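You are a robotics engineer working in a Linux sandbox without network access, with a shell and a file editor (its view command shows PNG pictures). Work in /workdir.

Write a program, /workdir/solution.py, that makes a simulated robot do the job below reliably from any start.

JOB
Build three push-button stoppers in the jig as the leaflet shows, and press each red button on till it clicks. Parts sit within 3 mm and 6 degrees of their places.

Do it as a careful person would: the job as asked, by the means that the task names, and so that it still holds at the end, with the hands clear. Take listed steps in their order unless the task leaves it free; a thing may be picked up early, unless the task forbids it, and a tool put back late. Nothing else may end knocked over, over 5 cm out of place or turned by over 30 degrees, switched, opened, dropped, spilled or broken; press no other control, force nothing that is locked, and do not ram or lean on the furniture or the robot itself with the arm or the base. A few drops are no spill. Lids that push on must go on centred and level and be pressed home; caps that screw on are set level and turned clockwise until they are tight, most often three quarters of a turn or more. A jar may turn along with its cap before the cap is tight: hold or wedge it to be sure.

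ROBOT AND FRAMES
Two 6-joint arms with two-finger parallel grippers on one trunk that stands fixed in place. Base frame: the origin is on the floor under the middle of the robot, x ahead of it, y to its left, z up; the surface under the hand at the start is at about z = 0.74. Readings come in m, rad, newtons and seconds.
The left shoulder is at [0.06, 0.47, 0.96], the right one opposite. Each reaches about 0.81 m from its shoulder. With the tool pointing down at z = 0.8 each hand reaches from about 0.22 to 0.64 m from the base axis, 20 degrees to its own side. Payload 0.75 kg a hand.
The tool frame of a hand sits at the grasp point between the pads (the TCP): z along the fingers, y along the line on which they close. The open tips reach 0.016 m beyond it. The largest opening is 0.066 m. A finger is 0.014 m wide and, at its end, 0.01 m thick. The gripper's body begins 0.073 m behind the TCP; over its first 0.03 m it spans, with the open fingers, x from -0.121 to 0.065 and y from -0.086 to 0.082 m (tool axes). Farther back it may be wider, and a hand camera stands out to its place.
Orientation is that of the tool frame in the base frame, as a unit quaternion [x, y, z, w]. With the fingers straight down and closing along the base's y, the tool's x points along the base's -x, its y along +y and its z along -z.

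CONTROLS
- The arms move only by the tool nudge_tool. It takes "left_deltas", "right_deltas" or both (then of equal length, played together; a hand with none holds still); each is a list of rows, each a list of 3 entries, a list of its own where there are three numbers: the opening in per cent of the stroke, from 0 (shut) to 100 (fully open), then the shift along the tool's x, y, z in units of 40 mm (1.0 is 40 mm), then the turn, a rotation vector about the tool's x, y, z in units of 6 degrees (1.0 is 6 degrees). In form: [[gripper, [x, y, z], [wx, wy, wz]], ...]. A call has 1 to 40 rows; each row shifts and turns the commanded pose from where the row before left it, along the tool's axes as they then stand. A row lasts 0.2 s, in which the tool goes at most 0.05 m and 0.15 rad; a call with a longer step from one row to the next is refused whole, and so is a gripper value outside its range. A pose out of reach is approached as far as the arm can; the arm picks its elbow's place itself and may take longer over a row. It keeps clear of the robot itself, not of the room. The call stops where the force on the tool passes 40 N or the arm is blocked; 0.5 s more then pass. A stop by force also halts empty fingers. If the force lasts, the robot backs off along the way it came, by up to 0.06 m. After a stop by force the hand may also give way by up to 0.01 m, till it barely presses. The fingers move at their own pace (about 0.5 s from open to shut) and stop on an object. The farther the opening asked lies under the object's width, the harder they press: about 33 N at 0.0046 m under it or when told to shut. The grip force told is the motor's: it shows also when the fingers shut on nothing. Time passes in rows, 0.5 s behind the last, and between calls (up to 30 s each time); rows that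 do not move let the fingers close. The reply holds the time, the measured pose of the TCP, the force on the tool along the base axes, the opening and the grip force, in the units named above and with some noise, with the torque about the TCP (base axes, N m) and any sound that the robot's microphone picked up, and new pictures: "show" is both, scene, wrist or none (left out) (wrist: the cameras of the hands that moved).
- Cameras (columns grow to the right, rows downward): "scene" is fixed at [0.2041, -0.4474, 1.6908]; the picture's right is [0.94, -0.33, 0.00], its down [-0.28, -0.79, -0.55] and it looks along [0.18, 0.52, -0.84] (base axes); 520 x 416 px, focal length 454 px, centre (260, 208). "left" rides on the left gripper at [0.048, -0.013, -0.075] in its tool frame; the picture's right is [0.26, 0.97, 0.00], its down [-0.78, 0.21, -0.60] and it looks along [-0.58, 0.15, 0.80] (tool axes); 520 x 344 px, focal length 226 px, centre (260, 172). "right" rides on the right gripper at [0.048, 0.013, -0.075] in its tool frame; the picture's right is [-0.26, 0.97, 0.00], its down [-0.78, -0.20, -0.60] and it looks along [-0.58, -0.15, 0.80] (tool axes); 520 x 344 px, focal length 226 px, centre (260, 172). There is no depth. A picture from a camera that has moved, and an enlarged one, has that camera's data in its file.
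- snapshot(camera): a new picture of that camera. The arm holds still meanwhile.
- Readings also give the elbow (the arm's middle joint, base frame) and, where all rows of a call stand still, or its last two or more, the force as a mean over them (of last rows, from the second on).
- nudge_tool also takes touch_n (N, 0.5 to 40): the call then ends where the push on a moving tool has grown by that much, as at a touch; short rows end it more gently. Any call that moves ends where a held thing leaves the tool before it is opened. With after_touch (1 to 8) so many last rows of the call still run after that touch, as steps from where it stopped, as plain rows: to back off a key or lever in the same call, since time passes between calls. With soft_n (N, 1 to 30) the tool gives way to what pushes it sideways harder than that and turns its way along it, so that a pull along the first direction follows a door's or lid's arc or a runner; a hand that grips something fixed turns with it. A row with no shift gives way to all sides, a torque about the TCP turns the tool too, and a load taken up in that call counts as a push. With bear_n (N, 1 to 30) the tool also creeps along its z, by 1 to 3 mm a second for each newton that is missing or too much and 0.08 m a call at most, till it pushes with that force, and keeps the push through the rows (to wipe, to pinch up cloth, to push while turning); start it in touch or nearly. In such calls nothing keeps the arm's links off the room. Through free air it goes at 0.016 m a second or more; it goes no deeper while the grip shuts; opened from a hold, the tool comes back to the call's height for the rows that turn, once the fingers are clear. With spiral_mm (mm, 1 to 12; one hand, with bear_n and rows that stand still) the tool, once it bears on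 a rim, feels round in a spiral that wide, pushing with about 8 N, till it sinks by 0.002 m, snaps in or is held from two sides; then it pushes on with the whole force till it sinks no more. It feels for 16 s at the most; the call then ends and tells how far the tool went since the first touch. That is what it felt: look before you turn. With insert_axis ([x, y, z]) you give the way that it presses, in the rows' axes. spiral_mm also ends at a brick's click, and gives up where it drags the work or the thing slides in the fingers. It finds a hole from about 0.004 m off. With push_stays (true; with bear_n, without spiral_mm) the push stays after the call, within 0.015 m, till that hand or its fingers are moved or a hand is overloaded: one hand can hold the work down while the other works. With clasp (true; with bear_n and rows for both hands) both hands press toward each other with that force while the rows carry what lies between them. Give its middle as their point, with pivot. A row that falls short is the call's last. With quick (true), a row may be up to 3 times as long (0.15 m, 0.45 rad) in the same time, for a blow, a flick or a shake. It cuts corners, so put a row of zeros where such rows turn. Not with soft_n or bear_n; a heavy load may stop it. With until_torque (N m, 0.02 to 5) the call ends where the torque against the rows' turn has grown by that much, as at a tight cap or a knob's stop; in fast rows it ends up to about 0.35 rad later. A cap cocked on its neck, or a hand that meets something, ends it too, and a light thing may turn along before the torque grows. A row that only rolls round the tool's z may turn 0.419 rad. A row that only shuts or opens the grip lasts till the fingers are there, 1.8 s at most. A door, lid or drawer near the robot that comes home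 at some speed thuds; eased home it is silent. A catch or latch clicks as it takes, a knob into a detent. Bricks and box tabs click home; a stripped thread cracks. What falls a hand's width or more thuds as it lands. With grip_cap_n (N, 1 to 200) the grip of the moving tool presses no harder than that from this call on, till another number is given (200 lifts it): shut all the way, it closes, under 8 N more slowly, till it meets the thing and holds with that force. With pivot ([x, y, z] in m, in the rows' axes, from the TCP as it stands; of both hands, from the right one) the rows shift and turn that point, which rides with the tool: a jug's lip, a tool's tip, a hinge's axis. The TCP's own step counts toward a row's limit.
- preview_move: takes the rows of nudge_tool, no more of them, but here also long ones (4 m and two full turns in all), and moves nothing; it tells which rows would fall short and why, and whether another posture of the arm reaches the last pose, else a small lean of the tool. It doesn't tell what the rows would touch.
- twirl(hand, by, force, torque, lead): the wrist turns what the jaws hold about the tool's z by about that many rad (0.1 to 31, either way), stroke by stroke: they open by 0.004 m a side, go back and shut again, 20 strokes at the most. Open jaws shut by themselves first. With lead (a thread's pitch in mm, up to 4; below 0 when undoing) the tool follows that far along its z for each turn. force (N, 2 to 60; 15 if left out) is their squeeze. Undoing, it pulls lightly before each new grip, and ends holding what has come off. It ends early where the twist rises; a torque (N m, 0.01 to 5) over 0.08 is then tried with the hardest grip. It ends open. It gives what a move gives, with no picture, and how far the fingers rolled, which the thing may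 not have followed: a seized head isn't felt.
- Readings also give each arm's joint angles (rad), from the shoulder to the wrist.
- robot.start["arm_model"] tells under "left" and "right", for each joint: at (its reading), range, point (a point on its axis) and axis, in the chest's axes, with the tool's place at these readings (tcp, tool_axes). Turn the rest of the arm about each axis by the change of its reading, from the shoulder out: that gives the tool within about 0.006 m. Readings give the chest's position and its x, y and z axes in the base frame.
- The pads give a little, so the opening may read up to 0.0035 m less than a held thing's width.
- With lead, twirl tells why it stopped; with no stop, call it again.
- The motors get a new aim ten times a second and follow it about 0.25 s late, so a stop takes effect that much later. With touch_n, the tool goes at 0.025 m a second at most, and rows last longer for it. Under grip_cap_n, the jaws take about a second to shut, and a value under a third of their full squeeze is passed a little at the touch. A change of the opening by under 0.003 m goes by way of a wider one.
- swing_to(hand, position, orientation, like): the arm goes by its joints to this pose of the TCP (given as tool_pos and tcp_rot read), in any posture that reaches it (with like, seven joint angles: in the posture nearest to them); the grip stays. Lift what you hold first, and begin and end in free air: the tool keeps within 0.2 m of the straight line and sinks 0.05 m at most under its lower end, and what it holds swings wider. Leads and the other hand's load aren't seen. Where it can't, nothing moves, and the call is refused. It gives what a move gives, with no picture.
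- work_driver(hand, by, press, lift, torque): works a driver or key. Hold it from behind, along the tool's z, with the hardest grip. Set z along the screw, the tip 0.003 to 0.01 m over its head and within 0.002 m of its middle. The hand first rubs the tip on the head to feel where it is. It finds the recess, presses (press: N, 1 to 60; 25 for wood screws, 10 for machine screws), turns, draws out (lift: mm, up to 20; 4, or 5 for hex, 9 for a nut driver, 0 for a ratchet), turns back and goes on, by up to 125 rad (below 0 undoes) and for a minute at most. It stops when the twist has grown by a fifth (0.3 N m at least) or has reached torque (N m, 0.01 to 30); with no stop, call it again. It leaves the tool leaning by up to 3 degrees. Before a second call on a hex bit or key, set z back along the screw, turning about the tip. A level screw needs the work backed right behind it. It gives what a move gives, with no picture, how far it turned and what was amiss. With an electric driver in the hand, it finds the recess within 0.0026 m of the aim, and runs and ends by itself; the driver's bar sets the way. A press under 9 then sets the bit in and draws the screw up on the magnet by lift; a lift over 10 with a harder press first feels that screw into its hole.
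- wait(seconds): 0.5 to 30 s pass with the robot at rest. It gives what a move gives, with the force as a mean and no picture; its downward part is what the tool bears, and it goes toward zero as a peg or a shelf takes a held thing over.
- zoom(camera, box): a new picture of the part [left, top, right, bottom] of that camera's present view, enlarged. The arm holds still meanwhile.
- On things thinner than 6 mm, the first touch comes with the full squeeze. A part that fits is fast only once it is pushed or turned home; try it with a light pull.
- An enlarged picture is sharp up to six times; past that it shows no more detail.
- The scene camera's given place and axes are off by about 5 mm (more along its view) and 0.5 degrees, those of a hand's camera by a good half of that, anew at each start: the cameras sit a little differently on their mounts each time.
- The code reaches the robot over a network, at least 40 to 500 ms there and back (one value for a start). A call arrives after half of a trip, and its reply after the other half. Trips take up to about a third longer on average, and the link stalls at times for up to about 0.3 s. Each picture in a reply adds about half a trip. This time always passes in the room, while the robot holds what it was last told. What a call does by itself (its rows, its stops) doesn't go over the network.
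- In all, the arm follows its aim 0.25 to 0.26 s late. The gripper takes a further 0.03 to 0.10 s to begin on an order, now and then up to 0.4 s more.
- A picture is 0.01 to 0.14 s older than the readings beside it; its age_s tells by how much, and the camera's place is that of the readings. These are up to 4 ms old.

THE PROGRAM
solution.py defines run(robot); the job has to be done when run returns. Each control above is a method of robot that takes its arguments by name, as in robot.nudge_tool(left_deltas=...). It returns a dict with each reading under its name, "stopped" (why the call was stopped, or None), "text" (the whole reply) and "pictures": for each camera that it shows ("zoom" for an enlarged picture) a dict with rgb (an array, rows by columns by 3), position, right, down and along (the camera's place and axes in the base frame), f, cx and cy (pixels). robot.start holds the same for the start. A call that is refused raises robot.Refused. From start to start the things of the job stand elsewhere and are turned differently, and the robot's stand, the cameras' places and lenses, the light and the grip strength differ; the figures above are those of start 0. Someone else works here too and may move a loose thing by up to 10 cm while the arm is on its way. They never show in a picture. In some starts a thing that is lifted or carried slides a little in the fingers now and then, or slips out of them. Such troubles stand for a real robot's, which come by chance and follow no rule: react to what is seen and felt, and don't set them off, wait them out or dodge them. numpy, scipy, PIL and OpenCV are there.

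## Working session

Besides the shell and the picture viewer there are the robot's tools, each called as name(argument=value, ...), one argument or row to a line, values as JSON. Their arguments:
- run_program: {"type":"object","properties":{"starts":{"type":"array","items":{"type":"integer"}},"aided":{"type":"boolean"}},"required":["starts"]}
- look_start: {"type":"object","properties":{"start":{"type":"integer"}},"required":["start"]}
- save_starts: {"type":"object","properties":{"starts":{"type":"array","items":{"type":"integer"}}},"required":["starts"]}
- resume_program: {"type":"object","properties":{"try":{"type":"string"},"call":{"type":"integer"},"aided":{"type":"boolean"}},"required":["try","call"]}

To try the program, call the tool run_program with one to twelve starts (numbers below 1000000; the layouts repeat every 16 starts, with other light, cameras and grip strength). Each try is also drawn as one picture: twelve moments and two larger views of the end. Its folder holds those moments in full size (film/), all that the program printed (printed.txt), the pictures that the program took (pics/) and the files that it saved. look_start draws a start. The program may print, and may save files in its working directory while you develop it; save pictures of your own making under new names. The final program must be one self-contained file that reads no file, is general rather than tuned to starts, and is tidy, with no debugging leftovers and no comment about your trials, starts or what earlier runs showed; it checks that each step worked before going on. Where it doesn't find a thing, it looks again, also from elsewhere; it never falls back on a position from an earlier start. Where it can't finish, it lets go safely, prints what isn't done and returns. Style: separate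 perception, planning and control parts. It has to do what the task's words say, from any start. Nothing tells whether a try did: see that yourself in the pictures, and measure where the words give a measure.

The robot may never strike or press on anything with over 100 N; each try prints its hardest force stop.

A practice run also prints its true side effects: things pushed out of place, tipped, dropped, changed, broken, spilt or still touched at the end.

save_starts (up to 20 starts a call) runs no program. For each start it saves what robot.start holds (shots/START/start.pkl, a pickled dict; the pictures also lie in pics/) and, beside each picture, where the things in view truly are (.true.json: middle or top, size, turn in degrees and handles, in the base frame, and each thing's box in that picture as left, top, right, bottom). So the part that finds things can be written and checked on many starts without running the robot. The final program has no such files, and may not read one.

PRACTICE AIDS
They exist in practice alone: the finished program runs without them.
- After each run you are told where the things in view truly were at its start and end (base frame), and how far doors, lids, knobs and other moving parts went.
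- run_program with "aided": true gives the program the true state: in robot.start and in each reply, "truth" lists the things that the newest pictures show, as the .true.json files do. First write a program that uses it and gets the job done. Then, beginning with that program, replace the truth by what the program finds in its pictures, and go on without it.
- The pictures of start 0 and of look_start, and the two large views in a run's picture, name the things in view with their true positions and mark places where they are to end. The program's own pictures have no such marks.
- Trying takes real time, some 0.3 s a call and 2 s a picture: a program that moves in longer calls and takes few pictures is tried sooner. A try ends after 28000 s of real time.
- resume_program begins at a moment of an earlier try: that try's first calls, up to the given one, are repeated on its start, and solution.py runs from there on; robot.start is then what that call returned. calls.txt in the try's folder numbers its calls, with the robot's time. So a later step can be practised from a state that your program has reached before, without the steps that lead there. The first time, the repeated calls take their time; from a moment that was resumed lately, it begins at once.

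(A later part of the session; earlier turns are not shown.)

```bash
cd /workdir && cat src/30_perception.py
```

```text
# ======================================================================================
# Perception
# ======================================================================================

ARC = 6 * MM                                # outlines are matched in pieces of this length
ALONG_ARC = np.linspace(-0.4, 0.4, 5)


@dataclass(frozen=True, eq=False)
class Shot:
    """A picture of a hand's camera, with the joint readings and the opening it was taken at."""
    picture: dict
    q: np.ndarray
    opening: float


class View:
    """A shot, placed in the jig frame by a calibration."""

    def __init__(self, shot, calibration):
        self.shot = shot
        self.tool = calibration.tool(shot.q)
        self.eye = self.tool @ calibration.eye
        self.focal = shot.picture["f"] * calibration.lens
        self.centre = np.array([shot.picture["cx"], shot.picture["cy"]]) - 0.5
        self.rgb = np.float32(shot.picture["rgb"])
        self.tone = cv2.GaussianBlur(16 * np.sqrt(self.rgb + 8), (0, 0), 0.8)
        brightest = np.percentile(self.rgb[::3, ::3], 99.7, axis=(0, 1))
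        self.glare = cv2.erode(np.float32(np.all(self.rgb > 0.94 * brightest, axis=2)), np.ones((2, 2)))
        self.clear = np.ones(self.rgb.shape[:2], np.float32)
        for corners in finger_corners(shot.opening):
            hull = cv2.convexHull(np.int32(np.round(self.pixels(self.tool.out(corners)))))
            cv2.fillConvexPoly(self.clear, hull, 0)
        self.clear = cv2.erode(self.clear, np.ones((5, 5)), borderValue=0)

    def pixels(self, points):
        local = self.eye.into(points)
        return local[..., :2] / np.maximum(local[..., 2:], MM) * self.focal + self.centre

    def scale(self, point):
        """Pixels per metre at a point."""
        return self.focal / np.linalg.norm(point - self.eye.place)


def sample(image, pixels, border=cv2.BORDER_REPLICATE):
    flat = np.float32(pixels).reshape(len(pixels), -1, 2)
    values = cv2.remap(image, flat, None, cv2.INTER_LINEAR, borderMode=border)
    return values.reshape(pixels.shape[:-1] + image.shape[2:])


def edge_field(tone, faint):
    """Per pixel, the edge's strength (0 to 1) and that strength along the doubled angle of its normal."""
    across, down = (cv2.Sobel(tone, -1, *order, scale=1 / 8) for order in ((1, 0), (0, 1)))
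    xx, yy, xy = ((a * b).sum(2) for a, b in ((across, across), (down, down), (across, down)))
    return np.dstack([xx + yy, xx - yy, 2 * xy]) / (xx + yy + faint ** 2)[..., None]


def doubled(vectors):
    x, y = np.moveaxis(unit(vectors), -1, 0)
    return np.stack([x * x - y * y, 2 * x * y], -1)


# ---- outlines ------------------------------------------------------------------------

def pieces(start, end, length=ARC):
    """A straight edge, as pieces of five points each."""
    count = max(1, round(np.linalg.norm(end - start) / length))
    return start + ((np.arange(count)[:, None] + 0.5 + ALONG_ARC) / count)[..., None] * (end - start)


def hidden(points, eye, rings):
    """Which points of a solid of revolution the eye cannot see."""
    ray, skin = eye - points, 0.2 * MM
    nearest = -(points[..., :2] * ray[..., :2]).sum(-1) / (ray[..., :2] ** 2).sum(-1)
    covered = np.zeros(points.shape[:-1], bool)
    for inner, outer, bottom, top in np.array(rings) * MM:
        enter = np.maximum((bottom + skin - points[..., 2]) / ray[..., 2], 0)
        leave = (top - skin - points[..., 2]) / ray[..., 2]
        first, last, least = (np.linalg.norm(points[..., :2] + t[..., None] * ray[..., :2], axis=-1)
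                              for t in (enter, leave, np.clip(nearest, enter, np.maximum(enter, leave))))
        covered |= (leave > enter) & (least < outer - skin) & (np.maximum(first, last) > inner + skin)
    return covered


def outline(shape, eye):
    """The pieces of a shape's rims and flanks that an eye sees, all in the shape's frame."""
    arcs = []
    for radius, height in np.array(shape.rims) * MM:
        count = max(8, round(2 * np.pi * radius / ARC))
        angle = (np.arange(count)[:, None] + ALONG_ARC) * 2 * np.pi / count
        arcs.append(np.dstack([radius * np.cos(angle), radius * np.sin(angle), np.full_like(angle, height)]))
    for (radius, bottom, top), sign in product(np.array(shape.walls) * MM, (-1, 1)):
        angle = np.arctan2(eye[1], eye[0]) + sign * np.arccos(min(1, radius / np.linalg.norm(eye[:2])))
        flank = radius * np.array([np.cos(angle), np.sin(angle), 0])
        arcs.append(pieces(flank + bottom * UP, flank + top * UP))
    arcs = np.concatenate(arcs)
    return arcs[~hidden(arcs, eye, shape.rings).any(1)]


def finger_outline(opening):
    """The edges of the fingers' ends that stand against the background, about FINGERTIP."""
    arcs = []
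    for corners in finger_corners(opening):
        near_outer, near_inner, far_inner, _, back_outer, _, back_inner, _ = corners[:8] - FINGERTIP
        arcs += [pieces(*edge, ARC / 2)
                 for edge in ((near_outer, back_outer), (near_inner, far_inner), (far_inner, back_inner))]
    return np.concatenate(arcs)


# ---- fitting an outline to a picture -------------------------------------------------

@dataclass(frozen=True)
class Fit:
    pose: Pose
    sureness: np.ndarray                    # the inverse covariance of its place, from the picture alone
    support: float                          # the share of it in view, glare aside, that lies on an edge
    seen: float                             # the share of the outline that is in view


def normals(pixels):
    tangent = unit(np.gradient(pixels, axis=1))
    return tangent[..., ::-1] * [1, -1]


def disc(radius, spacing):
    steps = np.linspace(-radius, radius, 2 * int(radius / spacing) + 1)
    return np.array([point for point in product(steps, steps) if np.hypot(*point) <= radius])


def best_shift(view, pixels, reach):
    """The shift in the picture, by up to reach pixels, that lays most of an outline on edges."""
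    blur = max(reach / 14, 0.7)
    edges = edge_field(cv2.GaussianBlur(view.tone, (0, 0), blur), 12 / blur)[..., 1:]
    shifts = disc(reach, blur)
    score = (sample(edges, pixels + shifts[:, None, None]) * doubled(normals(pixels))).sum(-1).mean((1, 2))
    return shifts[np.argmax(score - 0.03 * (shifts ** 2).sum(1) / reach ** 2)]


def edge_offsets(view, pixels, reach):
    """How far along its normal each piece lies from the likeliest edge, and that edge's strength."""
    steps = np.arange(-reach - 1, reach + 1.1, 0.5)
    profile = sample(view.tone, pixels[:, None] + normals(pixels)[:, None] * steps[:, None, None]).mean(2)
    slope, steps = np.linalg.norm(profile[:, 2:] - profile[:, :-2], axis=2), steps[2:-2]
    before, here, after = slope[:, :-2], slope[:, 1:-1], slope[:, 2:]
    merit = np.where((here >= before) & (here > after), np.minimum(here, 15) / (1 + (2 * steps / reach) ** 2), 0)
    best = np.arange(len(pixels)), merit.argmax(1)
    between = 0.25 * (before - after) / np.minimum(before - 2 * here + after, -1e-6)
    return steps[best[1]] + between[best], np.where(merit[best] > 0, here[best], 0)


def fit_outline(view, arcs, guess, doubt, reach, mask=None):
    """Moves an outline from a guessed pose onto the picture's edges.

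    doubt: how far the guess may be off, along and about its own axes; reach: how far to search.
    """
    shown = sample(view.clear if mask is None else mask, view.pixels(guess.out(arcs)), cv2.BORDER_CONSTANT)
    seen, arcs = np.mean(shown.min(1) > 0.5), arcs[shown.min(1) > 0.5]
    if len(arcs) < 6:
        return Fit(guess, np.zeros((3, 3)), 0.0, seen)

    def placed(change):
        return guess @ Pose(change[:3], turn(change[3:]))

    change, scale = np.zeros(6), view.scale(guess.place)
    shift, grain = best_shift(view, view.pixels(guess.out(arcs)), reach * scale), max(0.5, 0.12 * MM * scale)
    for spread in (3, 2, 1.5, 1, 1, 1):
        pixels = view.pixels(placed(change).out(arcs))
        normal = normals(pixels)[:, 2]
        offset, strength = edge_offsets(view, pixels + shift, np.ceil(3 * grain * np.sqrt(spread)))
        weight = np.clip(strength / 4 - 0.3, 0, 1) / (1 + (offset / (grain * spread)) ** 2) / grain ** 2
        rows = np.stack([((view.pixels(placed(change + step).out(arcs[:, 2])) - pixels[:, 2]) * normal).sum(1)
                         for step in 1e-5 * np.eye(6)], 1) / 1e-5
        told, prior = rows.T * weight @ rows, np.diag(np.asarray(doubt, float) ** -2)
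        change += np.linalg.solve(told + prior, rows.T * weight @ (offset + normal @ shift) - prior @ change)
        shift = np.zeros(2)
    on_edge = (strength > 2) & (np.abs(offset) < 2 * grain)
    support = on_edge.sum() / max(np.sum(on_edge | (sample(view.glare, pixels).mean(1) < 0.6)), len(arcs) / 2)
    return Fit(placed(change), guess.axes @ told[:3, :3] @ guess.axes.T, support, seen)


def wire_edges(view, place):
    return cv2.GaussianBlur(edge_field(view.tone, 7), (0, 0), 0.35 * MM * view.scale(place))


def along_wires(wires):
    """Weights for an edge field that favour edges running along these pieces."""
    return np.dstack([np.full(wires.shape[:2], 0.5), doubled(normals(wires))])


def fit_coils(view, arcs, guess, doubt, reach):
    """Moves a spring to where the picture has edges along its wires and calm around it."""
    middle = guess.out(arcs).mean((0, 1))
    wires, scale = view.pixels(guess.out(arcs))[:, ::2], view.scale(middle)
    hull = cv2.convexHull(np.float32(wires.reshape(-1, 2)))[:, 0]
    border = np.concatenate([np.linspace(a, b, 1 + int(np.linalg.norm(b - a) / (2 * MM * scale)), endpoint=False)
                             for a, b in zip(hull, np.roll(hull, -1, 0))])
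    calm = border + normals(border[None])[0] * (1.3 * MM * scale + 1.5)
    edges = wire_edges(view, middle)
    shifts = disc(reach * scale, max(0.7, max(0.3 * MM, reach / 40) * scale))

    def around(pixels):
        pixels = pixels.reshape(-1, 2) + shifts[:, None]
        shown = sample(view.clear, pixels, cv2.BORDER_CONSTANT)
        return sample(edges, pixels) * (shown / (shown.mean(1, keepdims=True) + 0.1))[..., None]

    score = (around(wires) * along_wires(wires).reshape(-1, 3)).sum(2).mean(1) - around(calm)[..., 0].mean(1)
    rows = (view.pixels(middle + 1e-5 * guess.axes.T) - view.pixels(middle)) / 1e-5 / (0.3 * MM * scale)
    prior = np.diag(np.asarray(doubt[:3], float) ** -2)
    change = np.linalg.solve(rows @ rows.T + prior, rows @ shifts[score.argmax()] / (0.3 * MM * scale))
    seen = sample(view.clear, wires + shifts[score.argmax()], cv2.BORDER_CONSTANT).mean()
    return Fit(guess @ Pose(change), guess.axes @ rows @ rows.T @ guess.axes.T, 2 * score.max(), seen)


def fit_shape(view, shape, guess, doubt, reach):
    arcs = outline(shape, guess.into(view.eye.place))
    return (fit_coils if shape.coiled else fit_outline)(view, arcs, guess, doubt, reach)


# ---- searching the table -------------------------------------------------------------

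class Raster:
    """A view, laid flat on level planes over a rectangle of the table."""

    def __init__(self, view, low, high, cell):
        self.view, self.cell, self.layers = view, cell, {}
        self.places = np.dstack(np.meshgrid(*(np.arange(a, b, cell) for a, b in zip(low, high)), 0))[..., :3]
        self.sharp = cv2.GaussianBlur(view.tone, (0, 0), 0.4 * cell * view.scale(self.places.mean((0, 1))))

    def layer(self, height):
        """Where the plane at this height (in millimetres) is in view, its colours, and its edges."""
        if height not in self.layers:
            pixels = self.view.pixels(self.places + height * MM * UP)
            shown = sample(self.view.clear, pixels, cv2.BORDER_CONSTANT)
            self.layers[height] = shown, sample(self.view.rgb, pixels), edge_field(sample(self.sharp, pixels), 5)
        return self.layers[height]

    def band(self, inner, outer):
        """A ring between two radii (in millimetres) as a filter, and the directions within it."""
        inner, outer = inner * MM / self.cell, outer * MM / self.cell
        steps = np.arange(-int(outer) - 1, int(outer) + 2)
        offsets = np.dstack(np.meshgrid(steps, steps))
        distance = np.linalg.norm(offsets, axis=2)
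        weights = np.clip(np.minimum(distance - inner, outer - distance) + 1, 0, 1)
        return weights / weights.sum(), offsets

    def mean(self, values, inner, outer, height):
        """For each place, the mean of values over the part of a ring that is in view, and that part."""
        shown, (weights, _) = self.layer(height)[0], self.band(inner, outer)
        share = cv2.filter2D(shown, -1, weights, borderType=cv2.BORDER_CONSTANT)
        return cv2.filter2D(values * shown, -1, weights, borderType=cv2.BORDER_CONSTANT) / (share + 0.05), share

    def rim(self, radius, height):
        """For each place, how well a circle about it lies on edges (up to 1), and its share in view."""
        (shown, _, edges), (weights, offsets) = self.layer(height), self.band(radius, radius)
        share = self.mean(shown, radius, radius, height)[1]
        total = sum(cv2.filter2D(edges[..., 1 + k] * shown, -1, weights * doubled(offsets)[..., k],
                                 borderType=cv2.BORDER_CONSTANT) for k in range(2))
        return total / (share + 0.05), share


def evidence(raster, kind):
    """For each place, how much the view speaks for such a part standing there, and how well it sees it."""
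    _, rgb, edges = raster.layer(kind.face[2])
    colour, share = raster.mean(kind.colour(*np.moveaxis(rgb, 2, 0)), *kind.face)
    if not kind.shape.coiled:
        form, share = raster.rim(*kind.shape.rims[0])
        return colour * np.maximum(form, 0), share
    # Coils have no plain rim: they show as a knot of edges with calm around it.
    knot, *direction = (raster.mean(edges[..., k], *kind.face)[0] for k in range(3))
    around = raster.mean(edges[..., 0], 15, 22, kind.face[2])[0]
    return colour * np.maximum(knot - 0.5 * np.hypot(*direction) - 0.7 * around, 0), share


def find_parts(views, low, high, cell=1.5 * MM, kinds=KINDS):
    """What the views together show standing within a rectangle: (score, kind, place), the best first."""
    totals, weights, found = dict.fromkeys(kinds, 0), dict.fromkeys(kinds, 0.1), []
    for view in views:
        raster = Raster(view, low, high, cell)
        steep = unit(view.eye.place - raster.places)[..., 2]
        for kind in kinds:
            score, share = evidence(raster, kind)
            trust = ramp(share, 0.4, 1) * steep ** 4
            totals[kind] += trust * cv2.GaussianBlur(cv2.dilate(np.float32(score), np.ones((3, 3))), (0, 0), 1)
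            weights[kind] += trust
    for kind in kinds:
        score = np.where(np.all(np.abs(raster.places[..., :2]) < PLATE, axis=2), 0, totals[kind] / weights[kind])
        peaks = (score == maximum_filter(score, int(20 * MM / cell))) & (score > 0.12)
        found += [(value, kind, place) for value, place in zip(score[peaks], raster.places[peaks])]
    return sorted(found, key=lambda item: -item[0])


def find_jig(view):
    """The likeliest pose of the jig in a view, and how much of its nests shows there (up to 3)."""
    under = view.eye.place[:2]
    raster = Raster(view, under - 0.3, under + 0.3, 1.5 * MM)
    rims = [np.prod(raster.rim(*rim), axis=0) for rim in NEST.rims[:2]]
    score = maximum_filter(np.minimum(*rims), 5)
    best = 0.0, None
    for heading, stretch in product(np.arange(-12, 13, 2) * DEG, (0.94, 1, 1.06)):
        axes = turn(heading * UP)
        total = sum(np.roll(score, -np.int32(np.round(stretch * (axes @ nest)[1::-1] / raster.cell)), (0, 1))
                    for nest in NESTS)
        if total.max() > best[0]:
            best = total.max(), Pose(raster.places.reshape(-1, 3)[total.argmax()], axes)
    return best


# ---- calibrating an arm --------------------------------------------------------------

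@dataclass(frozen=True)
class Sighting:
    """A known point as the camera saw it. Without joint readings, the point is one of the tool."""
    q: np.ndarray
    point: np.ndarray
    seen: np.ndarray                        # in the camera's frame, at the told focal length
    weight: np.ndarray

    @classmethod
    def of(cls, view, fit, q, point, calibration):
        seen = view.eye.into(fit.pose.place)
        spread = (4 * np.linalg.inv(view.eye.axes.T @ fit.sureness @ view.eye.axes + 100 * np.eye(3))
                  + np.outer(seen, seen) * 0.005 ** 2 + np.eye(3) * (0.3 * MM) ** 2)
        return cls(q, point, seen / [1, 1, calibration.lens], np.linalg.cholesky(np.linalg.inv(spread)).T)

    def miss(self, calibration):
        point = self.point if self.q is None else calibration.tool(self.q).into(self.point)
        return self.weight @ (calibration.eye.into(point) / [1, 1, calibration.lens] - self.seen)


def calibrate(calibration, sightings):
    """The calibration that best explains the sightings."""
    start = calibration.values / Calibration.DOUBT
    expected = np.zeros_like(start)
    expected[[0, 1, 5]] = start[[0, 1, 5]]              # the jig may stand anywhere on the table

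    def misses(scaled):
        trial = replace(calibration, values=scaled * Calibration.DOUBT)
        errors = np.array([sighting.miss(trial) for sighting in sightings])
        return np.r_[(errors / (1 + (errors ** 2).sum(1, keepdims=True) / 9) ** 0.3).ravel(), scaled - expected]

    best = least_squares(misses, start, ftol=1e-4).x
    return replace(calibration, values=best * Calibration.DOUBT)


def sight_fingers(shot, calibration):
    view = View(shot, calibration)
    tip = view.tool @ Pose(FINGERTIP)
    fit = max((fit_outline(view, finger_outline(shot.opening), tip.moved(depth * view.eye.axes[:, 2]),
                           [5 * MM] * 3 + [0.005] * 3, 7 * MM, mask=np.ones_like(view.clear))
               for depth in np.linspace(-10, 10, 7) * MM), key=lambda fit: fit.support)
    return [Sighting.of(view, fit, None, FINGERTIP, calibration)] if fit.support > 0.7 else []


def sight_nests(shot, calibration, reach):
    view, sightings = View(shot, calibration), []
    for nest in NESTS:
        fit = fit_shape(view, NEST, Pose(nest), [reach] * 3 + [0.005] * 3, reach)
        if fit.seen > 0.55 and fit.support > 0.55:
            sightings.append(Sighting.of(view, fit, shot.q, nest, calibration))
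    return sightings


# ---- close looks ---------------------------------------------------------------------

def colour_share(view, kind, pose):
    """How much of a part's face, as far as it is in view, has the part's colour."""
    inner, outer, height = np.array(kind.face) * MM
    points = np.array([(radius * np.cos(angle), radius * np.sin(angle), height)
                       for radius in np.linspace(inner, outer, 5) for angle in np.arange(0, 360, 10) * DEG])
    pixels = view.pixels(pose.out(points))[None]
    shown = sample(view.clear, pixels, cv2.BORDER_CONSTANT)
    return (kind.colour(*np.moveaxis(sample(view.rgb, pixels), 2, 0)) * shown).sum() / (shown.sum() + 1)


def least_coiled(view, part):
    """How plainly wires show in the faintest third of a spring's length. A lone edge fails this test."""
    arcs = outline(part.kind.shape, part.pose.into(view.eye.place))
    wires = view.pixels(part.pose.out(arcs))
    agreement = (sample(wire_edges(view, part.place), wires) * along_wires(wires)).sum(2).mean(1)
    thirds = np.int32(3 * arcs[:, 2, 2] / part.kind.shape.height)
    return min(agreement[thirds == third].mean() for third in set(thirds))


def matches(view, guesses, reach, enough):
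    """The guesses at a loose part that the view bears out: (support, part moved to fit), the best first."""
    found = []
    for part in guesses:
        doubt = [reach, reach, MM] if part.upright else [0.1 * MM, reach, reach]
        fit = fit_shape(view, part.kind.shape, part.pose, doubt + [0.005] * 3, reach)
        if fit.seen > 0.6 and fit.support > enough:
            found.append((fit.support, replace(part, place=part.place + fit.pose.place - part.pose.place)))
    return sorted(found, key=lambda item: -item[0])


def search_near(view, part):
    """The matches of such a part within about three centimetres of its place."""
    if not part.kind.shape.coiled:
        found = find_parts([view], part.place[:2] - 60 * MM, part.place[:2] + 60 * MM, MM, [part.kind])
        places = [place for _, _, place in found if np.linalg.norm(place - part.place) < 30 * MM][:1]
        return matches(view, [replace(part, place=place) for place in places], 4 * MM, 0.45)
    if part.upright:
        shifts = [np.zeros(3)] + [turn(angle * DEG * UP) @ [20 * MM, 0, 0] for angle in range(0, 360, 60)]
        return matches(view, [replace(part, place=part.place + shift) for shift in shifts], 12 * MM, 0.65)
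    found = [(0, part)]
    for twists, reach, enough in ((range(-80, 81, 20), 30 * MM, 0), (range(-15, 16, 5), 3 * MM, 0.4)):
        guesses = [replace(best, fallen=best.fallen + twist * DEG) for _, best in found for twist in twists]
        found = matches(view, guesses, reach, enough)[:1]
    return [(support, best) for support, best in found if least_coiled(view, best) > 0.3]


def locate(view, *guesses):
    """The loose part that the view shows near one of the guessed ones, or None."""
    found = [match for guess in guesses for match in search_near(view, guess)]
    return max(found, key=lambda item: item[0])[1] if found else None


def in_hand(view, kind, expected, doubt):
    """The fit of a held part, with its pose in the tool frame. The pads keep it in their middle plane.

    doubt: how far it may be from the expected pose, across and along its own axis.
    If it is not there, it may sit higher or lower, or have swung about the line on which the fingers close.
    """
    pinch = Pose(min(kind.grip + 8 * MM, (kind.grip + kind.shape.height) / 2) * UP)

    def fit_from(slide, swing):
        guess = view.tool @ expected @ pinch.moved(-slide * UP, [0, swing, 0]) @ pinch.inverse()
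        return fit_shape(view, kind.shape, guess,
                         [doubt[0], 0.2 * MM, doubt[1], 0.005, 0.06 if swing else 0.02, 0.005], 3.5 * MM)

    fit = fit_from(0, 0)
    if fit.support < 0.78:
        swings = () if kind.shape.coiled else (-30, -20, -10, 10, 20, 30)
        other = max([fit_from(slide * MM, 0) for slide in (-8, -4, 4, 8, 12, 16)]
                    + [fit_from(0, swing * DEG) for swing in swings], key=lambda other: other.support)
        fit = other if other.support > fit.support + 0.15 else fit
    return replace(fit, pose=view.tool.inverse() @ fit.pose)


def in_stack(view, kind, stack):
    """The pose of a part that was put into a stack, at whichever height it has come to rest, or None."""
    around = [(NEST, 0)] + [(other.shape, other.seat) for other in stack.kinds]

    def fit_at(height):
        rings = tuple((inner, outer, bottom + (seat - height) / MM, top + (seat - height) / MM)
                      for shape, seat in around for inner, outer, bottom, top in shape.rings)
        return fit_shape(view, replace(kind.shape, rings=kind.shape.rings + rings), Pose(stack.place + height * UP),
                         [MM, MM, 1.5 * MM, 0.02, 0.02, 0.005], 2.5 * MM)

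    fit = fit_at(kind.seat)
    high = max((fit_at(height) for height in np.arange(kind.seat + 4 * MM, kind.entry + 4 * MM, 4 * MM)),
               key=lambda fit: fit.support)
    fit = high if high.support > fit.support + 0.15 else fit
    return fit.pose if min(fit.support, colour_share(view, kind, fit.pose)) > 0.47 else None


def seated(kind, pose, stack):
    """Whether a part lies where it belongs. A spring that is on the stem at all does."""
    offset = pose.place - stack.place
    return kind is SPRING or (np.hypot(*offset[:2]) < 3.5 * MM and offset[2] < kind.seat + 4 * MM)
```

```bash
cd /workdir && cat src/55_handling.py src/60_job.py
```

```text
STROKE = 26 * MM                            # shorter strokes are thrown off by the joints' friction
BUTTON_LEAD = 0.9 * MM                      # toward the shoulder, since the arm gives way outward as it presses

# Where to try next when a part lands on the edge of its hole or on the stem's tip.
PECKS = [np.zeros(3)] * 2 + [turn(angle * DEG * UP) @ [radius * MM, 0, 0]
                             for radius, angles in ((1.8, (0, 180, 90, 270)), (3.3, (30, 210, 150, 330, 90, 270)))
                             for angle in angles]


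class Handling:
    """Carries out one transfer, and checks each of its steps."""

    def __init__(self, arm, way):
        self.arm, self.way, self.kind = arm, way, way.part.kind
        self.held = None                    # the part's pose in the tool frame
        self.resting = None                 # and, once it is let go, in the jig frame

    def carry_out(self):
        """Tells whether the part was found to be home. If it has not arrived at all, that is a setback."""
        self.arm.clicked = False
        taken = self.pick()
        origin = taken.out(self.held.place)
        try:
            self.arm.move(taken.moved(CARRY_HEIGHT * UP), rows=7)
            self.put()
        except Setback:
            if self.arm.holds(self.kind):
                self.put_back(origin)
                raise
            if not self.way.stack:
                raise
        self.arm.withdraw(CARRY_HEIGHT)
        return not self.way.stack or self.settle()

    # ---- taking up ---------------------------------------------------------------

    def find(self):
        """Finds the part anew from close by, and leaves the hand ready to come down on it."""
        arm, part, ready = self.arm, self.way.part, backed_off(self.way.pick, CARRY_HEIGHT)
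        arm.grip = percent(approach_opening(self.kind))
        for pose in viewpoints(arm.calibration, ready, part.place, 100 * MM):
            arm.go(pose)
            found = locate(arm.view(part.place + self.kind.shape.height / 2 * UP, 55 * MM), part)
            if found:
                break
        if (not found or np.linalg.norm(found.place - part.place) > 12 * MM
                or np.linalg.norm(turn_between(part.pose.axes, found.pose.axes)) > 21 * DEG):
            raise Setback(f"a {self.kind.name} is not where it was")
        if pose is not ready:
            arm.go(ready)
        return found

    def pick(self):
        """Grips the part where it is found. Gives the pose of the hand."""
        found = self.find()
        pose = found.pose @ self.way.part.pose.inverse() @ self.way.pick
        self.grasp(pose, found.pose)
        return pose

    def grasp(self, pose, part_pose):
        """Comes down to a pose around the part and grips it."""
        arm, kind = self.arm, self.kind
        arm.grip = percent(approach_opening(kind))
        arm.move(pose.moved(max(kind.shape.height + 6 * MM - kind.grip, STROKE) * UP))
        arm.plunge(pose)
        if arm.above(pose) > 4 * MM:
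            raise Setback(f"the fingers landed on something beside a {kind.name}")
        arm.shut()
        middle, axis = arm.pose.into(part_pose.out(kind.shape.height / 2 * UP)), part_pose.axes[:, 2] @ arm.pose.axes
        axis = unit(axis * [1, 0, 1]) * np.sign(self.way.put.axes[2] @ axis)       # a spring may go either end up
        self.held = Pose(middle * [1, 0, 1] - kind.shape.height / 2 * axis, turn([0, np.arctan2(*axis[::2]), 0]))
        self.check_hold((MM, 0.7 * MM))

    def check_hold(self, doubt=(0.5 * MM, 2 * MM)):
        """Makes sure that the part is in the fingers, and sees where: it may have slid."""
        arm, shape = self.arm, self.kind.shape
        if not arm.holds(self.kind):
            raise Setback(f"there is no {self.kind.name} in the fingers")
        view = arm.view((arm.pose @ self.held).out(shape.height / 2 * UP),
                        max(shape.radius, shape.height / 2) + 14 * MM)
        fit = in_hand(view, self.kind, self.held, doubt)
        if fit.support > 0.45:
            self.held = fit.pose

    def lean(self):
        """Which way, and by what sine, the part leans when it is held over its place."""
        return (self.way.put @ self.held).axes[:, 2] * [1, 1, 0]

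    def check_upright(self):
        if self.way.stack and np.linalg.norm(self.lean()) > np.sin(8 * DEG):
            raise Setback(f"a {self.kind.name} has turned in the fingers")

    # ---- setting down ------------------------------------------------------------

    def over(self, place, height):
        """The pose of the hand that has the part's foot over a place at this height."""
        axes = self.way.put.axes
        return Pose(np.r_[place[:2], height] - axes @ self.held.place, axes)

    def lowest(self):
        """The height for letting go: as planned, unless the fingers would then be much lower than planned."""
        return max(self.way.spot[2], self.way.put.out(self.held.place)[2] - 3 * MM)

    def foot(self):
        return self.arm.pose.out(self.held.place)

    def entered(self):
        """Whether the part is past the point where it could have missed its place."""
        mark = max(self.kind.entry - 4.5 * MM, self.kind.seat + 4.5 * MM) if self.way.stack else 12 * MM
        return self.arm.clicked or self.foot()[2] < mark

    def descend(self, place):
        """Lowers the part. Tells whether it may be let go: a seal or a body must be well down the stem."""
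        if not self.arm.clicked:
            self.arm.lower(self.over(place, self.lowest()))
        return self.kind not in (SEAL, BODY) or self.foot()[2] < self.kind.entry - 13 * MM

    def enter(self):
        """Brings the part down until it goes in, trying around its place."""
        arm, stack = self.arm, self.way.stack
        depth = self.kind.entry - 9 * MM if stack else 0
        lead = BUTTON_LEAD * unit(arm.calibration.shoulder - self.way.spot) * (self.kind is BUTTON)
        for peck in PECKS:
            place = (stack.place if stack else self.way.spot) + lead + peck
            arm.go(self.over(place, CARRY_HEIGHT + 4 * MM))
            self.check_hold()
            self.check_upright()
            lean = self.lean()
            arm.plunge(self.over(place, max(depth, self.lowest())))
            self.check_hold()
            tipped = self.lean() - lean
            if stack and self.kind in (SEAL, BUTTON) and np.linalg.norm(tipped) > np.sin(5 * DEG):
                stack.place = stack.place - MM * unit(tipped)       # the stem tips a part away from itself
            if self.entered():
                self.check_upright()
                if self.descend(place):
                    return
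        raise Setback(f"a {self.kind.name} does not go into its place")

    def put(self):
        if not (self.entered() and self.descend(self.way.spot)):
            self.enter()
        self.let_go()

    def let_go(self):
        """Opens the fingers. If they jam inside the body's cup, they narrow again so as not to lift it."""
        opening = self.kind.width + {BODY: 8, SPRING: 13}.get(self.kind, 5) * MM
        self.arm.open(opening)
        if self.kind is SPRING and self.arm.opening < opening - 4 * MM:
            self.arm.open(self.kind.width + MM)

    def put_back(self, origin):
        """Sets the part down where it came from."""
        self.arm.move(self.over(self.foot(), CARRY_HEIGHT + 4 * MM))
        self.way = replace(self.way, put=self.way.pick, spot=origin, stack=None)
        self.put()

    # ---- seeing it home ----------------------------------------------------------

    def settle(self):
        """Presses a button on, or takes hold of a part anew, until it is home. Tells whether it is."""
        for remedy in [self.press, self.reseat] * 2 + [self.press] if self.kind is BUTTON else [self.reseat] * 2:
            if self.is_home():
                return True
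            try:
                remedy()
            except Setback as setback:
                print(f"Could not set a {self.kind.name} right, as {setback}.")
            self.arm.come_clear()
        return self.is_home()

    def is_home(self):
        """A button is home once it has clicked; the other parts must be seen on their seats."""
        kind, stack = self.kind, self.way.stack
        if kind is BUTTON and self.arm.clicked:
            return True
        self.resting = self.inspect()
        if kind is VALVE:                   # the later parts have to meet its stem
            stack.place = (stack.nest + self.resting.out(VALVE.shape.height * UP) * [1, 1, 0]) / 2
        return kind is not BUTTON and seated(kind, self.resting, stack)

    def reseat(self):
        foot = self.resting.place
        self.grasp(self.way.put.moved(foot - self.way.spot), Pose(foot))
        self.put()

    def inspect(self):
        """The pose of the part in its stack, seen from other sides if need be."""
        arm, stack = self.arm, self.way.stack
        arm.grip = percent(FULL_OPENING)
        above = within_reach(arm.calibration, backed_off(self.way.put, 115 * MM))
        for pose in viewpoints(arm.calibration, above, stack.nest + 30 * MM * UP, 125 * MM):
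            arm.go(pose)
            found = in_stack(arm.view(stack.nest + 40 * MM * UP, 45 * MM), self.kind, stack)
            if found:
                return found
        raise Setback(f"no {self.kind.name} has arrived in the nest")

    def press(self):
        """Presses the button with the shut fingers' lowest corner, harder each time, until it clicks."""
        arm, axes = self.arm, self.way.put.axes
        corner = FINGERTIP + [PAD_MIDDLE + PAD_HALF * np.clip(-axes[2, 0] / 0.1, -1, 1), 0, 0]
        top = Pose(self.way.stack.place + (BUTTON.seat + BUTTON.shape.height) * UP - axes @ corner, axes)
        arm.shut()
        arm.move(top.moved(STROKE * UP))
        for depth in np.array([5, 11, 19, 28]) * MM:
            if not arm.clicked:
                arm.move(top.moved(-depth * UP), rows=4)
        arm.move(top.moved(STROKE * UP))


ATTEMPTS = 8                                # at one part, before the job is given up
SWINGS = np.array([0, 50, -50, 25, -25]) * DEG          # turns of the hand, to look or to try from elsewhere

# Where a hand looks for the jig: ahead of the robot, and toward the hand's own side.
JIG_LOOKS = ((0.39, 0.12), (0.33, 0), (0.39, 0.24), (0.39, -0.04), (0.45, 0.12), (0.3, -0.05), (0.27, 0.12), (0.5, 0.2))


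class Assembly:
    """The job: learns where things are, then fills the three nests part by part."""

    def __init__(self, robot):
        self.arms = {side: Arm(robot, side) for side in SIDES}
        self.stacks = [Stack(nest, nest) for nest in NESTS]
        self.parts, self.doubts, self.busy = [], [], None
        self.swings = cycle(SWINGS)

    # ---- getting about -----------------------------------------------------------

    def take_arm(self, side):
        """The arm of this side, with the other one out of its way."""
        if self.busy not in (None, self.arms[side]):
            self.busy.move(parking(self.busy.calibration))
        self.busy = self.arms[side]
        return self.busy

    def nearer_side(self, place):
        return min(SIDES, key=lambda side: np.linalg.norm(self.arms[side].calibration.shoulder - place))

    # ---- learning where things are -----------------------------------------------

    def calibrate(self, side):
        """Finds the jig with this arm's camera, and from its nests how the arm truly stands."""
        arm, outward = self.take_arm(side), 1 if side == "left" else -1
        told = arm.calibration
        for yaw, (x, y) in product((75 * DEG, 50 * DEG), JIG_LOOKS):
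            arm.calibration = told
            arm.move(within_reach(told, Pose(np.array([x, outward * y, 0.22]), hand_axes(-outward * yaw, -15 * DEG))))
            fingers = replace(arm.shoot(arm.pose.out(FINGERTIP), 34 * MM), opening=FULL_OPENING)
            sightings = sight_fingers(fingers, told)
            if not sightings:
                continue
            arm.calibration, shot = calibrate(told, sightings), arm.shoot()
            score, jig = find_jig(View(shot, arm.calibration))
            if score > 1:
                arm.calibration = arm.calibration.about(jig)
                if self.study_nests(arm, sightings + sight_nests(shot, arm.calibration, 8 * MM)):
                    return
        raise Setback("the jig was not found")

    def study_nests(self, arm, sightings):
        """Refines a calibration by close views from several sides. Tells whether all nests bore it out."""
        arm.calibration, shots = calibrate(arm.calibration, sightings), []
        near = 1 if arm.side == "left" else -1
        for y, height, yaw, tilt in ((0.03, 0.15, -45, -10), (0.08, 0.1, 30, 0), (0.08, 0.09, -70, 5),
                                     (0, 0.1, 0, 20), (0.04, 0.1, 80, 0), (0, 0.14, -40, 10)):
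            arm.move(lookout(arm.calibration, np.array([0, near * y, 0]), height, -near * yaw * DEG, tilt * DEG))
            shots.append(arm.shoot_at_rest())
            sightings += sight_nests(shots[-1], arm.calibration, 14 * MM)
            arm.calibration = calibrate(arm.calibration, sightings)
        sightings = [sighting for sighting in sightings if sighting.q is None]
        sightings += sum((sight_nests(shot, arm.calibration, 3 * MM) for shot in shots), [])
        arm.calibration = calibrate(arm.calibration, sightings)
        borne_out = [sighting.point for sighting in sightings if np.linalg.norm(sighting.miss(arm.calibration)) < 4]
        return all(sum(np.allclose(point, nest) for point in borne_out) >= 2 for nest in NESTS)

    def sweep(self, swing):
        """Views that cover the whole bench, with the hand turned by swing from its heading."""
        views = []
        places = [np.array([x, y, 0]) for row, y in enumerate(np.linspace(-0.36, 0.42, 7))
                  for x in (-0.06, 0.16)[::(-1) ** row]]
        for side in sorted(SIDES, key=lambda side: self.arms[side] is not self.busy):
            arm = self.take_arm(side)
            for place in places:
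                if self.nearer_side(place) == side:
                    yaw = heading(arm.calibration, place) + swing
                    arm.move(within_reach(arm.calibration, Pose(place + 0.21 * UP, hand_axes(yaw, -18 * DEG))))
                    views.append(arm.view())
        return views

    def look_closely(self, part, swing):
        """The part as a close view shows it, or None. A spring may have fallen over."""
        arm = self.take_arm(self.nearer_side(part.place))
        far = ramp(np.linalg.norm((arm.calibration.shoulder - part.place)[:2]), 0.55, 0.65)
        arm.move(lookout(arm.calibration, part.place, 100 * MM, (1 - far) * swing, far * 24 * DEG))
        guesses = [part, replace(part, fallen=0.0)] if part.kind is SPRING else [part]
        return locate(arm.view(part.place + part.kind.shape.height / 2 * UP, 55 * MM), *guesses)

    def survey(self):
        """Lists the loose parts. Doubtful ones get a close look, and missing ones another sweep."""
        views = []
        for _ in range(2):
            swing = next(self.swings)
            views += self.sweep(swing)
            self.parts = []
            for score, kind, place in find_parts(views, *BENCH):
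                part = Part(kind, place)
                if self.unfound(kind) and self.has_room(part) and score > 0.15:
                    if score < 0.45 or kind.shape.coiled:           # a spring's shadow looks much like the spring
                        part = self.look_closely(part, swing)
                    if part and self.has_room(part):
                        self.parts.append(part)
            if not any(self.unfound(kind) for kind in KINDS):
                return

    def has_room(self, part):
        return all(np.linalg.norm(other.place - part.place) > other.kind.shape.radius + part.kind.shape.radius
                   for other in self.parts)

    def lacking(self, kind):
        return sum(kind not in stack.kinds for stack in self.stacks)

    def unfound(self, kind):
        return self.lacking(kind) - sum(part.kind is kind for part in self.parts)

    # ---- the job -----------------------------------------------------------------

    def advance(self, kind, swing):
        """Takes one part of this kind to its stack, or stands it where it is easier to get at."""
        calibrations = {side: arm.calibration for side, arm in self.arms.items()}
        way = Planner(calibrations, self.parts, self.stacks, swing).next_transfer(kind)
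        confirmed = Handling(self.take_arm(way.side), way).carry_out()
        self.parts.remove(way.part)
        if not way.stack:
            part = self.look_closely(Part(kind, way.spot * [1, 1, 0]), 0)
            if not part or not part.upright:
                raise Setback(f"a {kind.name} does not stand where it was set down")
            self.parts.append(part)
            return
        way.stack.kinds.append(kind)
        if not confirmed:
            self.doubts.append(f"a {kind.name} is in its nest, but was not found to be home")

    def persist(self, kind):
        """Advances one part. After a setback it looks again; after a second it also holds the hand otherwise."""
        for attempt in range(ATTEMPTS):
            try:
                if attempt or not self.parts:
                    self.busy.come_clear()
                    self.survey()
                return self.advance(kind, SWINGS[max(attempt - 1, 0) % len(SWINGS)])
            except Setback as setback:
                print(f"Setback: {setback}.")
        raise Setback(f"{ATTEMPTS} attempts at a {kind.name} have failed")

    def build(self):
        for arm in self.arms.values():
            arm.anchor()
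            arm.move(parking(arm.calibration))
        for side in SIDES:
            self.calibrate(side)
        for kind in KINDS:
            while self.lacking(kind):
                self.persist(kind)

    def retire(self):
        """Leaves the hands empty and clear of the work."""
        if self.busy:
            self.busy.come_clear()
            self.busy.move(parking(self.busy.calibration))

    def undone(self):
        return [f"the {kind.name} of {self.lacking(kind)} of the 3 stoppers"
                for kind in KINDS if self.lacking(kind)] + self.doubts


def run(robot):
    assembly = Assembly(robot)
    for stage in (assembly.build, assembly.retire):
        try:
            stage()
        except Setback as setback:
            print(f"Stopped, as {setback}.")
    undone = assembly.undone()
    print("Not done: " + "; ".join(undone) + "." if undone else "All three stoppers are built and clicked.")
```

```bash
cd /workdir && cat src/00_head.py src/10_things.py src/50_control.py; cat tmp/u1.py tmp/r18.py
```

```text
"""Builds three push-button stoppers in the jig, in the leaflet's order.

The file has five parts: the things, the robot's geometry, perception, planning and control.
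Lengths are in metres and angles in radians. Places are given in the jig frame: its origin
lies on the table under the middle nest, y runs along the nests and z points up.
"""
from dataclasses import dataclass, field, replace
from itertools import combinations, cycle, permutations, product

import cv2
import numpy as np
from scipy.ndimage import maximum_filter
from scipy.optimize import least_squares
from scipy.spatial.transform import Rotation

MM = 0.001
DEG = np.pi / 180
UP = np.array([0.0, 0.0, 1.0])
SIDES = ("left", "right")


class Setback(Exception):
    """A step did not come out as planned; the caller may look again and retry."""


# ======================================================================================
# The things
# ======================================================================================

@dataclass(frozen=True)
class Shape:
    """A solid of revolution about z, in millimetres.

    rims: the sharp circles as (radius, height), the plainest first.
    walls: the upright walls whose flanks show, as (radius, bottom, top).
    rings: the matter that blocks the view, as (inner radius, outer radius, bottom, top).
    coiled: it is wound of wire, so that its rims only tell which way its edges run.
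    """
    rims: tuple
    walls: tuple
    rings: tuple
    coiled: bool = False

    @property
    def radius(self):
        return max(ring[1] for ring in self.rings) * MM

    @property
    def height(self):
        return max(ring[3] for ring in self.rings) * MM


NEST = Shape(rims=((34, 30.5), (27.4, 30.5), (25.5, 28.5), (34, 8)), walls=((34, 8, 30.5),),
             rings=((27.4, 34, 28.5, 30.5), (25.5, 34, 0, 28.5)))
NESTS = np.array([[0, -85, 0], [0, 0, 0], [0, 85, 0]]) * MM
PLATE = np.array([45, 140]) * MM            # half the jig plate's size
BENCH = np.array([[-143, -425], [320, 530]]) * MM       # the corners of this job's part of the table


def ramp(values, start, end):
    return np.clip((values - start) / (end - start), 0, 1)


def red(r, g, b):
    return ramp((r - g - abs(g - b)) / (r + 1), 0.05, 0.25)


def blue(r, g, b):
    return ramp((b - r) / (b + 1), 0.15, 0.35) * ramp((b - g) / (b + 1), -0.1, 0.05)


def black(r, g, b):
    return ramp(np.maximum(r, g), 85, 45)


def grey(r, g, b):
    return ramp(np.ptp([r, g, b], axis=0) / (np.max([r, g, b], axis=0) + 30), 0.4, 0.25)


def white(r, g, b):
    return grey(r, g, b) * ramp(g, 70, 110)


@dataclass(frozen=True, eq=False)
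class Kind:
    """One of a stopper's five parts."""
    name: str
    shape: Shape
    colour: callable                        # how well a pixel suits the part, from 0 to 1
    face: tuple                             # the ring that shows this colour: two radii and a height, in mm
    width: float                            # across, where it is gripped
    grip: float                             # the height of the fingers' lowest corner over its foot
    entry: float                            # the height of its foot where it meets the nest or the stem,
    release: float                          # to which it is lowered,
    seat: float                             # and where it belongs


VALVE = Kind("valve", Shape(rims=((20.5, 3), (4, 3), (2.8, 50.7), (4, 49.5)), walls=((4, 3, 49.5),),
                            rings=((0, 20.5, 0, 3), (0, 4, 3, 49.5), (0, 2.8, 49.5, 50.7))),
             white, (5, 18, 3), *np.array([8, 24, 16, 13, 13.6]) * MM)
SEAL = Kind("seal", Shape(rims=((22.5, 3), (22.5, 0), (8.5, 3), (8.5, 11.2), (4.5, 11.2)), walls=((8.5, 3, 11.2),),
                          rings=((4.5, 22.5, 0, 3), (4.5, 8.5, 3, 11.2))),
            blue, (10, 20, 3), *np.array([17, 4.3, 64.3, 26, 18.4]) * MM)
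BODY = Kind("body", Shape(rims=((29, 38.3), (27.5, 39.8), (20.5, 39.8), (29, 27.3), (24.6, 0)),
                          walls=((29, 27.3, 38.3), (24.6, 0, 27.3)),
                          rings=((20.5, 29, 27.3, 38.3), (20.5, 27.5, 38.3, 39.8), (20.5, 24.6, 0, 27.3),
                                 (4.5, 20.5, 0, 13))),
            black, (8, 19, 38.3), *np.array([58, 22, 57, 22, 21.2]) * MM)
SPRING = Kind("spring", Shape(rims=tuple(product((7.3, 6.5), np.linspace(0.8, 20.4, 9))), walls=((7.5, 1, 20),),
                              rings=((6.5, 7.3, 0, 21),), coiled=True),
              grey, (0, 7, 11), *np.array([16, 12.5, 64.3, 54.8, 35]) * MM)
BUTTON = Kind("button", Shape(rims=((16.5, 10.5), (15, 12), (16.5, 0)), walls=((16.5, 0, 10.5),),
                              rings=((0, 16.5, 0, 10.5), (0, 15, 10.5, 12))),
              red, (0, 15, 10.5), *np.array([33, 4.8, 62, 53, 58]) * MM)
KINDS = (VALVE, SEAL, BODY, SPRING, BUTTON)             # in the leaflet's order


@dataclass(eq=False)
class Part:
    """A loose part: the place on the table under its middle and, if it has fallen over, its axis' heading."""
    kind: Kind
    place: np.ndarray
    fallen: float = None

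    @property
    def upright(self):
        return self.fallen is None

    @property
    def radius(self):
        """Of the circle that it takes up on the table."""
        return np.hypot(self.kind.shape.radius, 0 if self.upright else self.kind.shape.height / 2)

    @property
    def pose(self):
        """The frame of its shape."""
        if self.upright:
            return Pose(self.place)
        shape, axes = self.kind.shape, turn(self.fallen * UP) @ turn([0, 90 * DEG, 0])
        return Pose(self.place + shape.radius * UP - shape.height / 2 * axes[:, 2], axes)


@dataclass(eq=False)
class Stack:
    """A nest, the line that its parts go on, and the parts that are in it."""
    nest: np.ndarray
    place: np.ndarray
    kinds: list = field(default_factory=list)

    @property
    def height(self):
        return max([NEST.height] + [kind.seat + kind.shape.height for kind in self.kinds])




# ======================================================================================
# Control
# ======================================================================================

GRIP_FORCE = 28                             # newtons
SLACK = np.array([1, 5, 5, 10, 10, 10]) / 1000          # joints nearer than this to their goal get a lesser push


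def percent(opening):
    return float(min(100, 100 * opening / FULL_OPENING))


class Arm:
    """Drives one arm to true poses in the jig frame, making up for its soft joints."""

    def __init__(self, robot, side):
        self.robot, self.side = robot, side
        self.calibration = Calibration.as_told(robot.start, side)
        self.chain = self.calibration.chain
        self.grip, self.clicked = 100.0, False
        self.listen(robot.start)
        self.aim = self.q                   # the commanded joint angles

    def listen(self, reply):
        self.q, self.opening = self.chain.read(reply), reply[self.side + "_grip_width"]
        self.clicked |= "snap" in (reply.get("heard") or "")
        if reply.get("stopped"):
            self.aim = self.q
            raise Setback(f"the {self.side} arm {reply['stopped']}")

    def ask(self, control, **arguments):
        try:
            return control(**arguments)
        except self.robot.Refused as refusal:
            raise Setback(f"the robot refused a call for its {self.side} arm: {refusal}") from None

    def order(self, control, **arguments):
        self.listen(self.ask(control, **arguments))

    def holds(self, kind):
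        return self.grip == 0 and -5 * MM < self.opening - kind.width < 1.5 * MM

    @property
    def pose(self):
        return self.calibration.tool(self.q)

    def above(self, pose):
        return self.pose.place[2] - pose.place[2]

    def sag(self, q):
        """How far each joint hangs from its command under the arm's weight."""
        tool, points, lines = self.chain.unfold(q)
        levers = -np.cross(lines, points[PITCH] + 0.1 * tool.axes[:, 2] - points)[:, 2]
        return np.array([0, 0.0415, 0.034, 0.05, 0.055, 0]) * levers

    def friction(self, q):
        """How far each joint stays behind a command that drags it."""
        return np.array([0.005, 0.58 * abs(self.sag(q)[SHOULDER]), 0.0075, 0.002, 0.002, 0.004])

    def play(self, poses, **options):
        """Sends the commanded pose through these poses, one row each."""
        poses, rows = [self.chain.forward(self.aim)] + poses, []
        for before, after in zip(poses, poses[1:]):
            step = before.inverse() @ after
            rows.append([self.grip, (step.place / (40 * MM)).tolist(),
                         (turn_between(np.eye(3), step.axes) / (6 * DEG)).tolist()])
        for first in range(0, len(rows), 40):
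            self.order(self.robot.nudge_tool, **{self.side + "_deltas": rows[first:first + 40]}, **options)

    def send(self, aim, rows=None):
        """Moves the command to these joint angles, the tool in a straight line, easing in and out."""
        start, end = self.chain.forward(self.aim), self.chain.forward(aim)
        rows = rows or 2 + int(max(np.linalg.norm(end.place - start.place) / (25 * MM),
                                   np.abs(aim - self.aim)[[WAIST, FOREARM, PITCH, ROLL]].sum() / 0.08))
        shares = (1 - np.cos(np.linspace(0, np.pi, rows + 1)[1:])) / 2
        self.play([Pose(start.place + share * (end.place - start.place),
                        self.chain.forward(self.aim + share * (aim - self.aim)).axes) for share in shares])
        self.aim = aim

    def anchor(self):
        """Sets the command outright: rows only add to it, and the robot may have reset it."""
        pose = self.chain.forward(self.aim)
        self.order(self.robot.swing_to, hand=self.side, position=pose.place.tolist(),
                   orientation=Rotation.from_matrix(pose.axes).as_quat().tolist(),
                   like=np.insert(self.aim, 2, 0).tolist())

    def command(self, pose, goal):
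        """The joint command that brings the tool to a pose while friction drags against its way to a goal."""
        q, way = self.calibration.joints(pose), self.calibration.joints(goal) - self.q
        return q - self.sag(q) + self.friction(q) * np.clip(way / SLACK, -1, 1)

    def move(self, pose, rows=None):
        self.send(self.command(pose, pose), rows)

    def go(self, pose):
        """Moves to a pose in free air and anchors the command there."""
        self.move(pose)
        self.anchor()

    def plunge(self, pose):
        """Lines up over a pose and goes down to it in one stroke, which runs truer than small steps."""
        self.send(self.command(pose.moved(self.above(pose) * UP), pose), rows=2)
        self.move(pose, rows=4 + int(self.above(pose) / (20 * MM)))

    def lower(self, pose, stride=16 * MM):
        """Goes on down to a pose by strides, and no farther than one stride into anything it meets."""
        drop = self.above(pose)
        for left in np.linspace(drop, 0, 1 + max(0, int(np.ceil((drop - 2 * MM) / stride))))[1:]:
            self.move(pose.moved(left * UP), rows=3)
            if self.above(pose) > left + 4 * MM:
                return

    def withdraw(self, height):
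        """Draws the hand back along its fingers until their tips are at least this high."""
        if self.pose.out(FINGERTIP)[2] < height:
            self.move(backed_off(self.pose, height))

    def come_clear(self):
        """Lets go of whatever is between the fingers, where it stands, and lifts the hand clear."""
        if self.grip == 0:
            self.open(self.opening + 8 * MM)
        self.withdraw(CARRY_HEIGHT)
        self.open(FULL_OPENING)
        self.aim = self.q - self.sag(self.q)
        self.anchor()

    def ease(self, rows, **options):
        """Takes the push off the joints, so that the hand neither creeps on nor drops when it lets go."""
        aim = self.q - self.sag(self.q)
        self.play([self.chain.forward(aim)] * rows, **options)
        self.aim = aim

    def open(self, opening):
        if self.grip == 0:
            self.ease(2)
        self.grip = percent(opening)
        self.play([self.chain.forward(self.aim)] * 3)

    def shut(self):
        self.grip = 0.0
        self.ease(7, grip_cap_n=GRIP_FORCE)

    def shoot(self, point=None, radius=None):
        """The camera's whole picture, or an enlarged one of what lies within a radius of a point."""
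        if point is None:
            reply = self.ask(self.robot.snapshot, camera=self.side)
        else:
            whole = self.robot.start["pictures"][self.side]
            size, local = np.array(whole["rgb"].shape[1::-1]), (self.pose @ self.calibration.eye).into(point)
            half = size / 2 * min(1, 2 * radius * whole["f"] / local[2] / size[1])
            centre = np.clip(whole["f"] * local[:2] / local[2] + size / 2, half, size - half)
            box = np.r_[centre - half, centre + half].round().tolist()
            reply = self.ask(self.robot.zoom, camera=self.side, box=box)
        return Shot(next(iter(reply["pictures"].values())), self.q, self.opening)

    def shoot_at_rest(self):
        """The camera's whole picture, taken anew if the arm was still settling from a long move."""
        for _ in range(3):
            shot, before = self.shoot(), self.pose
            self.order(self.robot.wait, seconds=0.5)
            if np.linalg.norm(self.pose.place - before.place) < 0.5 * MM:
                break
        return shot

    def view(self, point=None, radius=None):
        return View(self.shoot(point, radius), self.calibration)
exec(open('dev/unlogged.py').read())
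told,P,F,shot=unlogged('runs/040_start104',104); print(P[:14]); side='left'
G=sight_fingers(shot(P[0][0],side),told[side]); print('fingers',len(G)); c=calibrate(told[side],G); sh=shot(P[1][0],side)
sc,jig=find_jig(View(sh,c)); c=c.about(jig); S=G+sight_nests(sh,c,.008); c=calibrate(c,S)
shots_=[]
for p in P[2:]:
    if 'left' not in F[p[0]]: break
    shots_.append(shot(p[0],side)); S+=sight_nests(shots_[-1],c,.014); c=calibrate(c,S)
S=G+sum((sight_nests(s,c,.003) for s in shots_),[]); c=calibrate(c,S); print(len(shots_),np.array([np.linalg.norm(s.miss(c)) for s in S]).round(1),(c.values/c.DOUBT).round(1))
v=View(shot(338,side),c); part=locate(v,Part(BODY,np.array([.195,-.008,0]))); print('located',part.place*1e3)
ims=[shown(v,BODY.shape,part.pose)]
v=View(shot(343,side,.0557),c); t=v.tool; mid=t.into(part.pose.out(BODY.shape.height/2*UP)); ax=unit(UP@t.axes*[1,0,1]); print('mid',mid*1e3,'tilt',np.degrees(np.arccos(-t.axes[2,2])))
held=Pose(mid*[1,0,1]-BODY.shape.height/2*ax,turn([0,np.arctan2(*ax[::2]),0]))
for cc,d in((343,(MM,.7*MM)),(347,(.5*MM,2*MM)),(350,(.5*MM,2*MM))):
    v=View(shot(cc,side,.0557),c); f=in_hand(v,BODY,held,d); print(cc,'sup %.2f'%f.support,held.into(f.pose.place)*1e3,'foot',(v.tool@f.pose).place*1e3,(v.tool@f.pose).axes[:2,2]/DEG)
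    if f.support>.45: held=f.pose
    ims.append(shown(v,BODY.shape,v.tool@f.pose))
for cc in(357,360):
    v=View(shot(cc,side),c); f=fit_shape(v,NEST,Pose(NESTS[0]),[.005]*3+[.005]*3,.008); print(cc,'nest seen at',f.pose.place*1e3,f.support); ims.append(shown(v,NEST,Pose(NESTS[0])))
cv2.imwrite('tmp/a.png',np.vstack([np.hstack(ims[:3]),np.hstack(ims[3:])]))
exec(open('dev/lib.py').read())
n=0
for run in sorted(sum((glob.glob('runs/'+a+'_*') for a in sys.argv[1:]),[])):
    R=Run(run); R.truth(150,SPRING)
    for f in R.ev('in_hand'):
        o=R.un(f['out'])
        if o.support<.8:
            a=R.un(f['args']); new=in_hand(*a); n+=1
            if np.linalg.norm(new.pose.place-o.pose.place)>.0003:
                k=a[1]; p=a[0].tool@o.pose; q=a[0].tool@new.pose
                T=min(R.truth(f['call']-1,k),key=lambda t:np.linalg.norm(t[0]-p.place),default=None)
                print(run[5:],f['call'],k.name,'%.2f -> %.2f'%(o.support,new.support),T and ((p.place-T[0])*1e3).round(),T and ((q.place-T[0])*1e3).round())
print(n)
```

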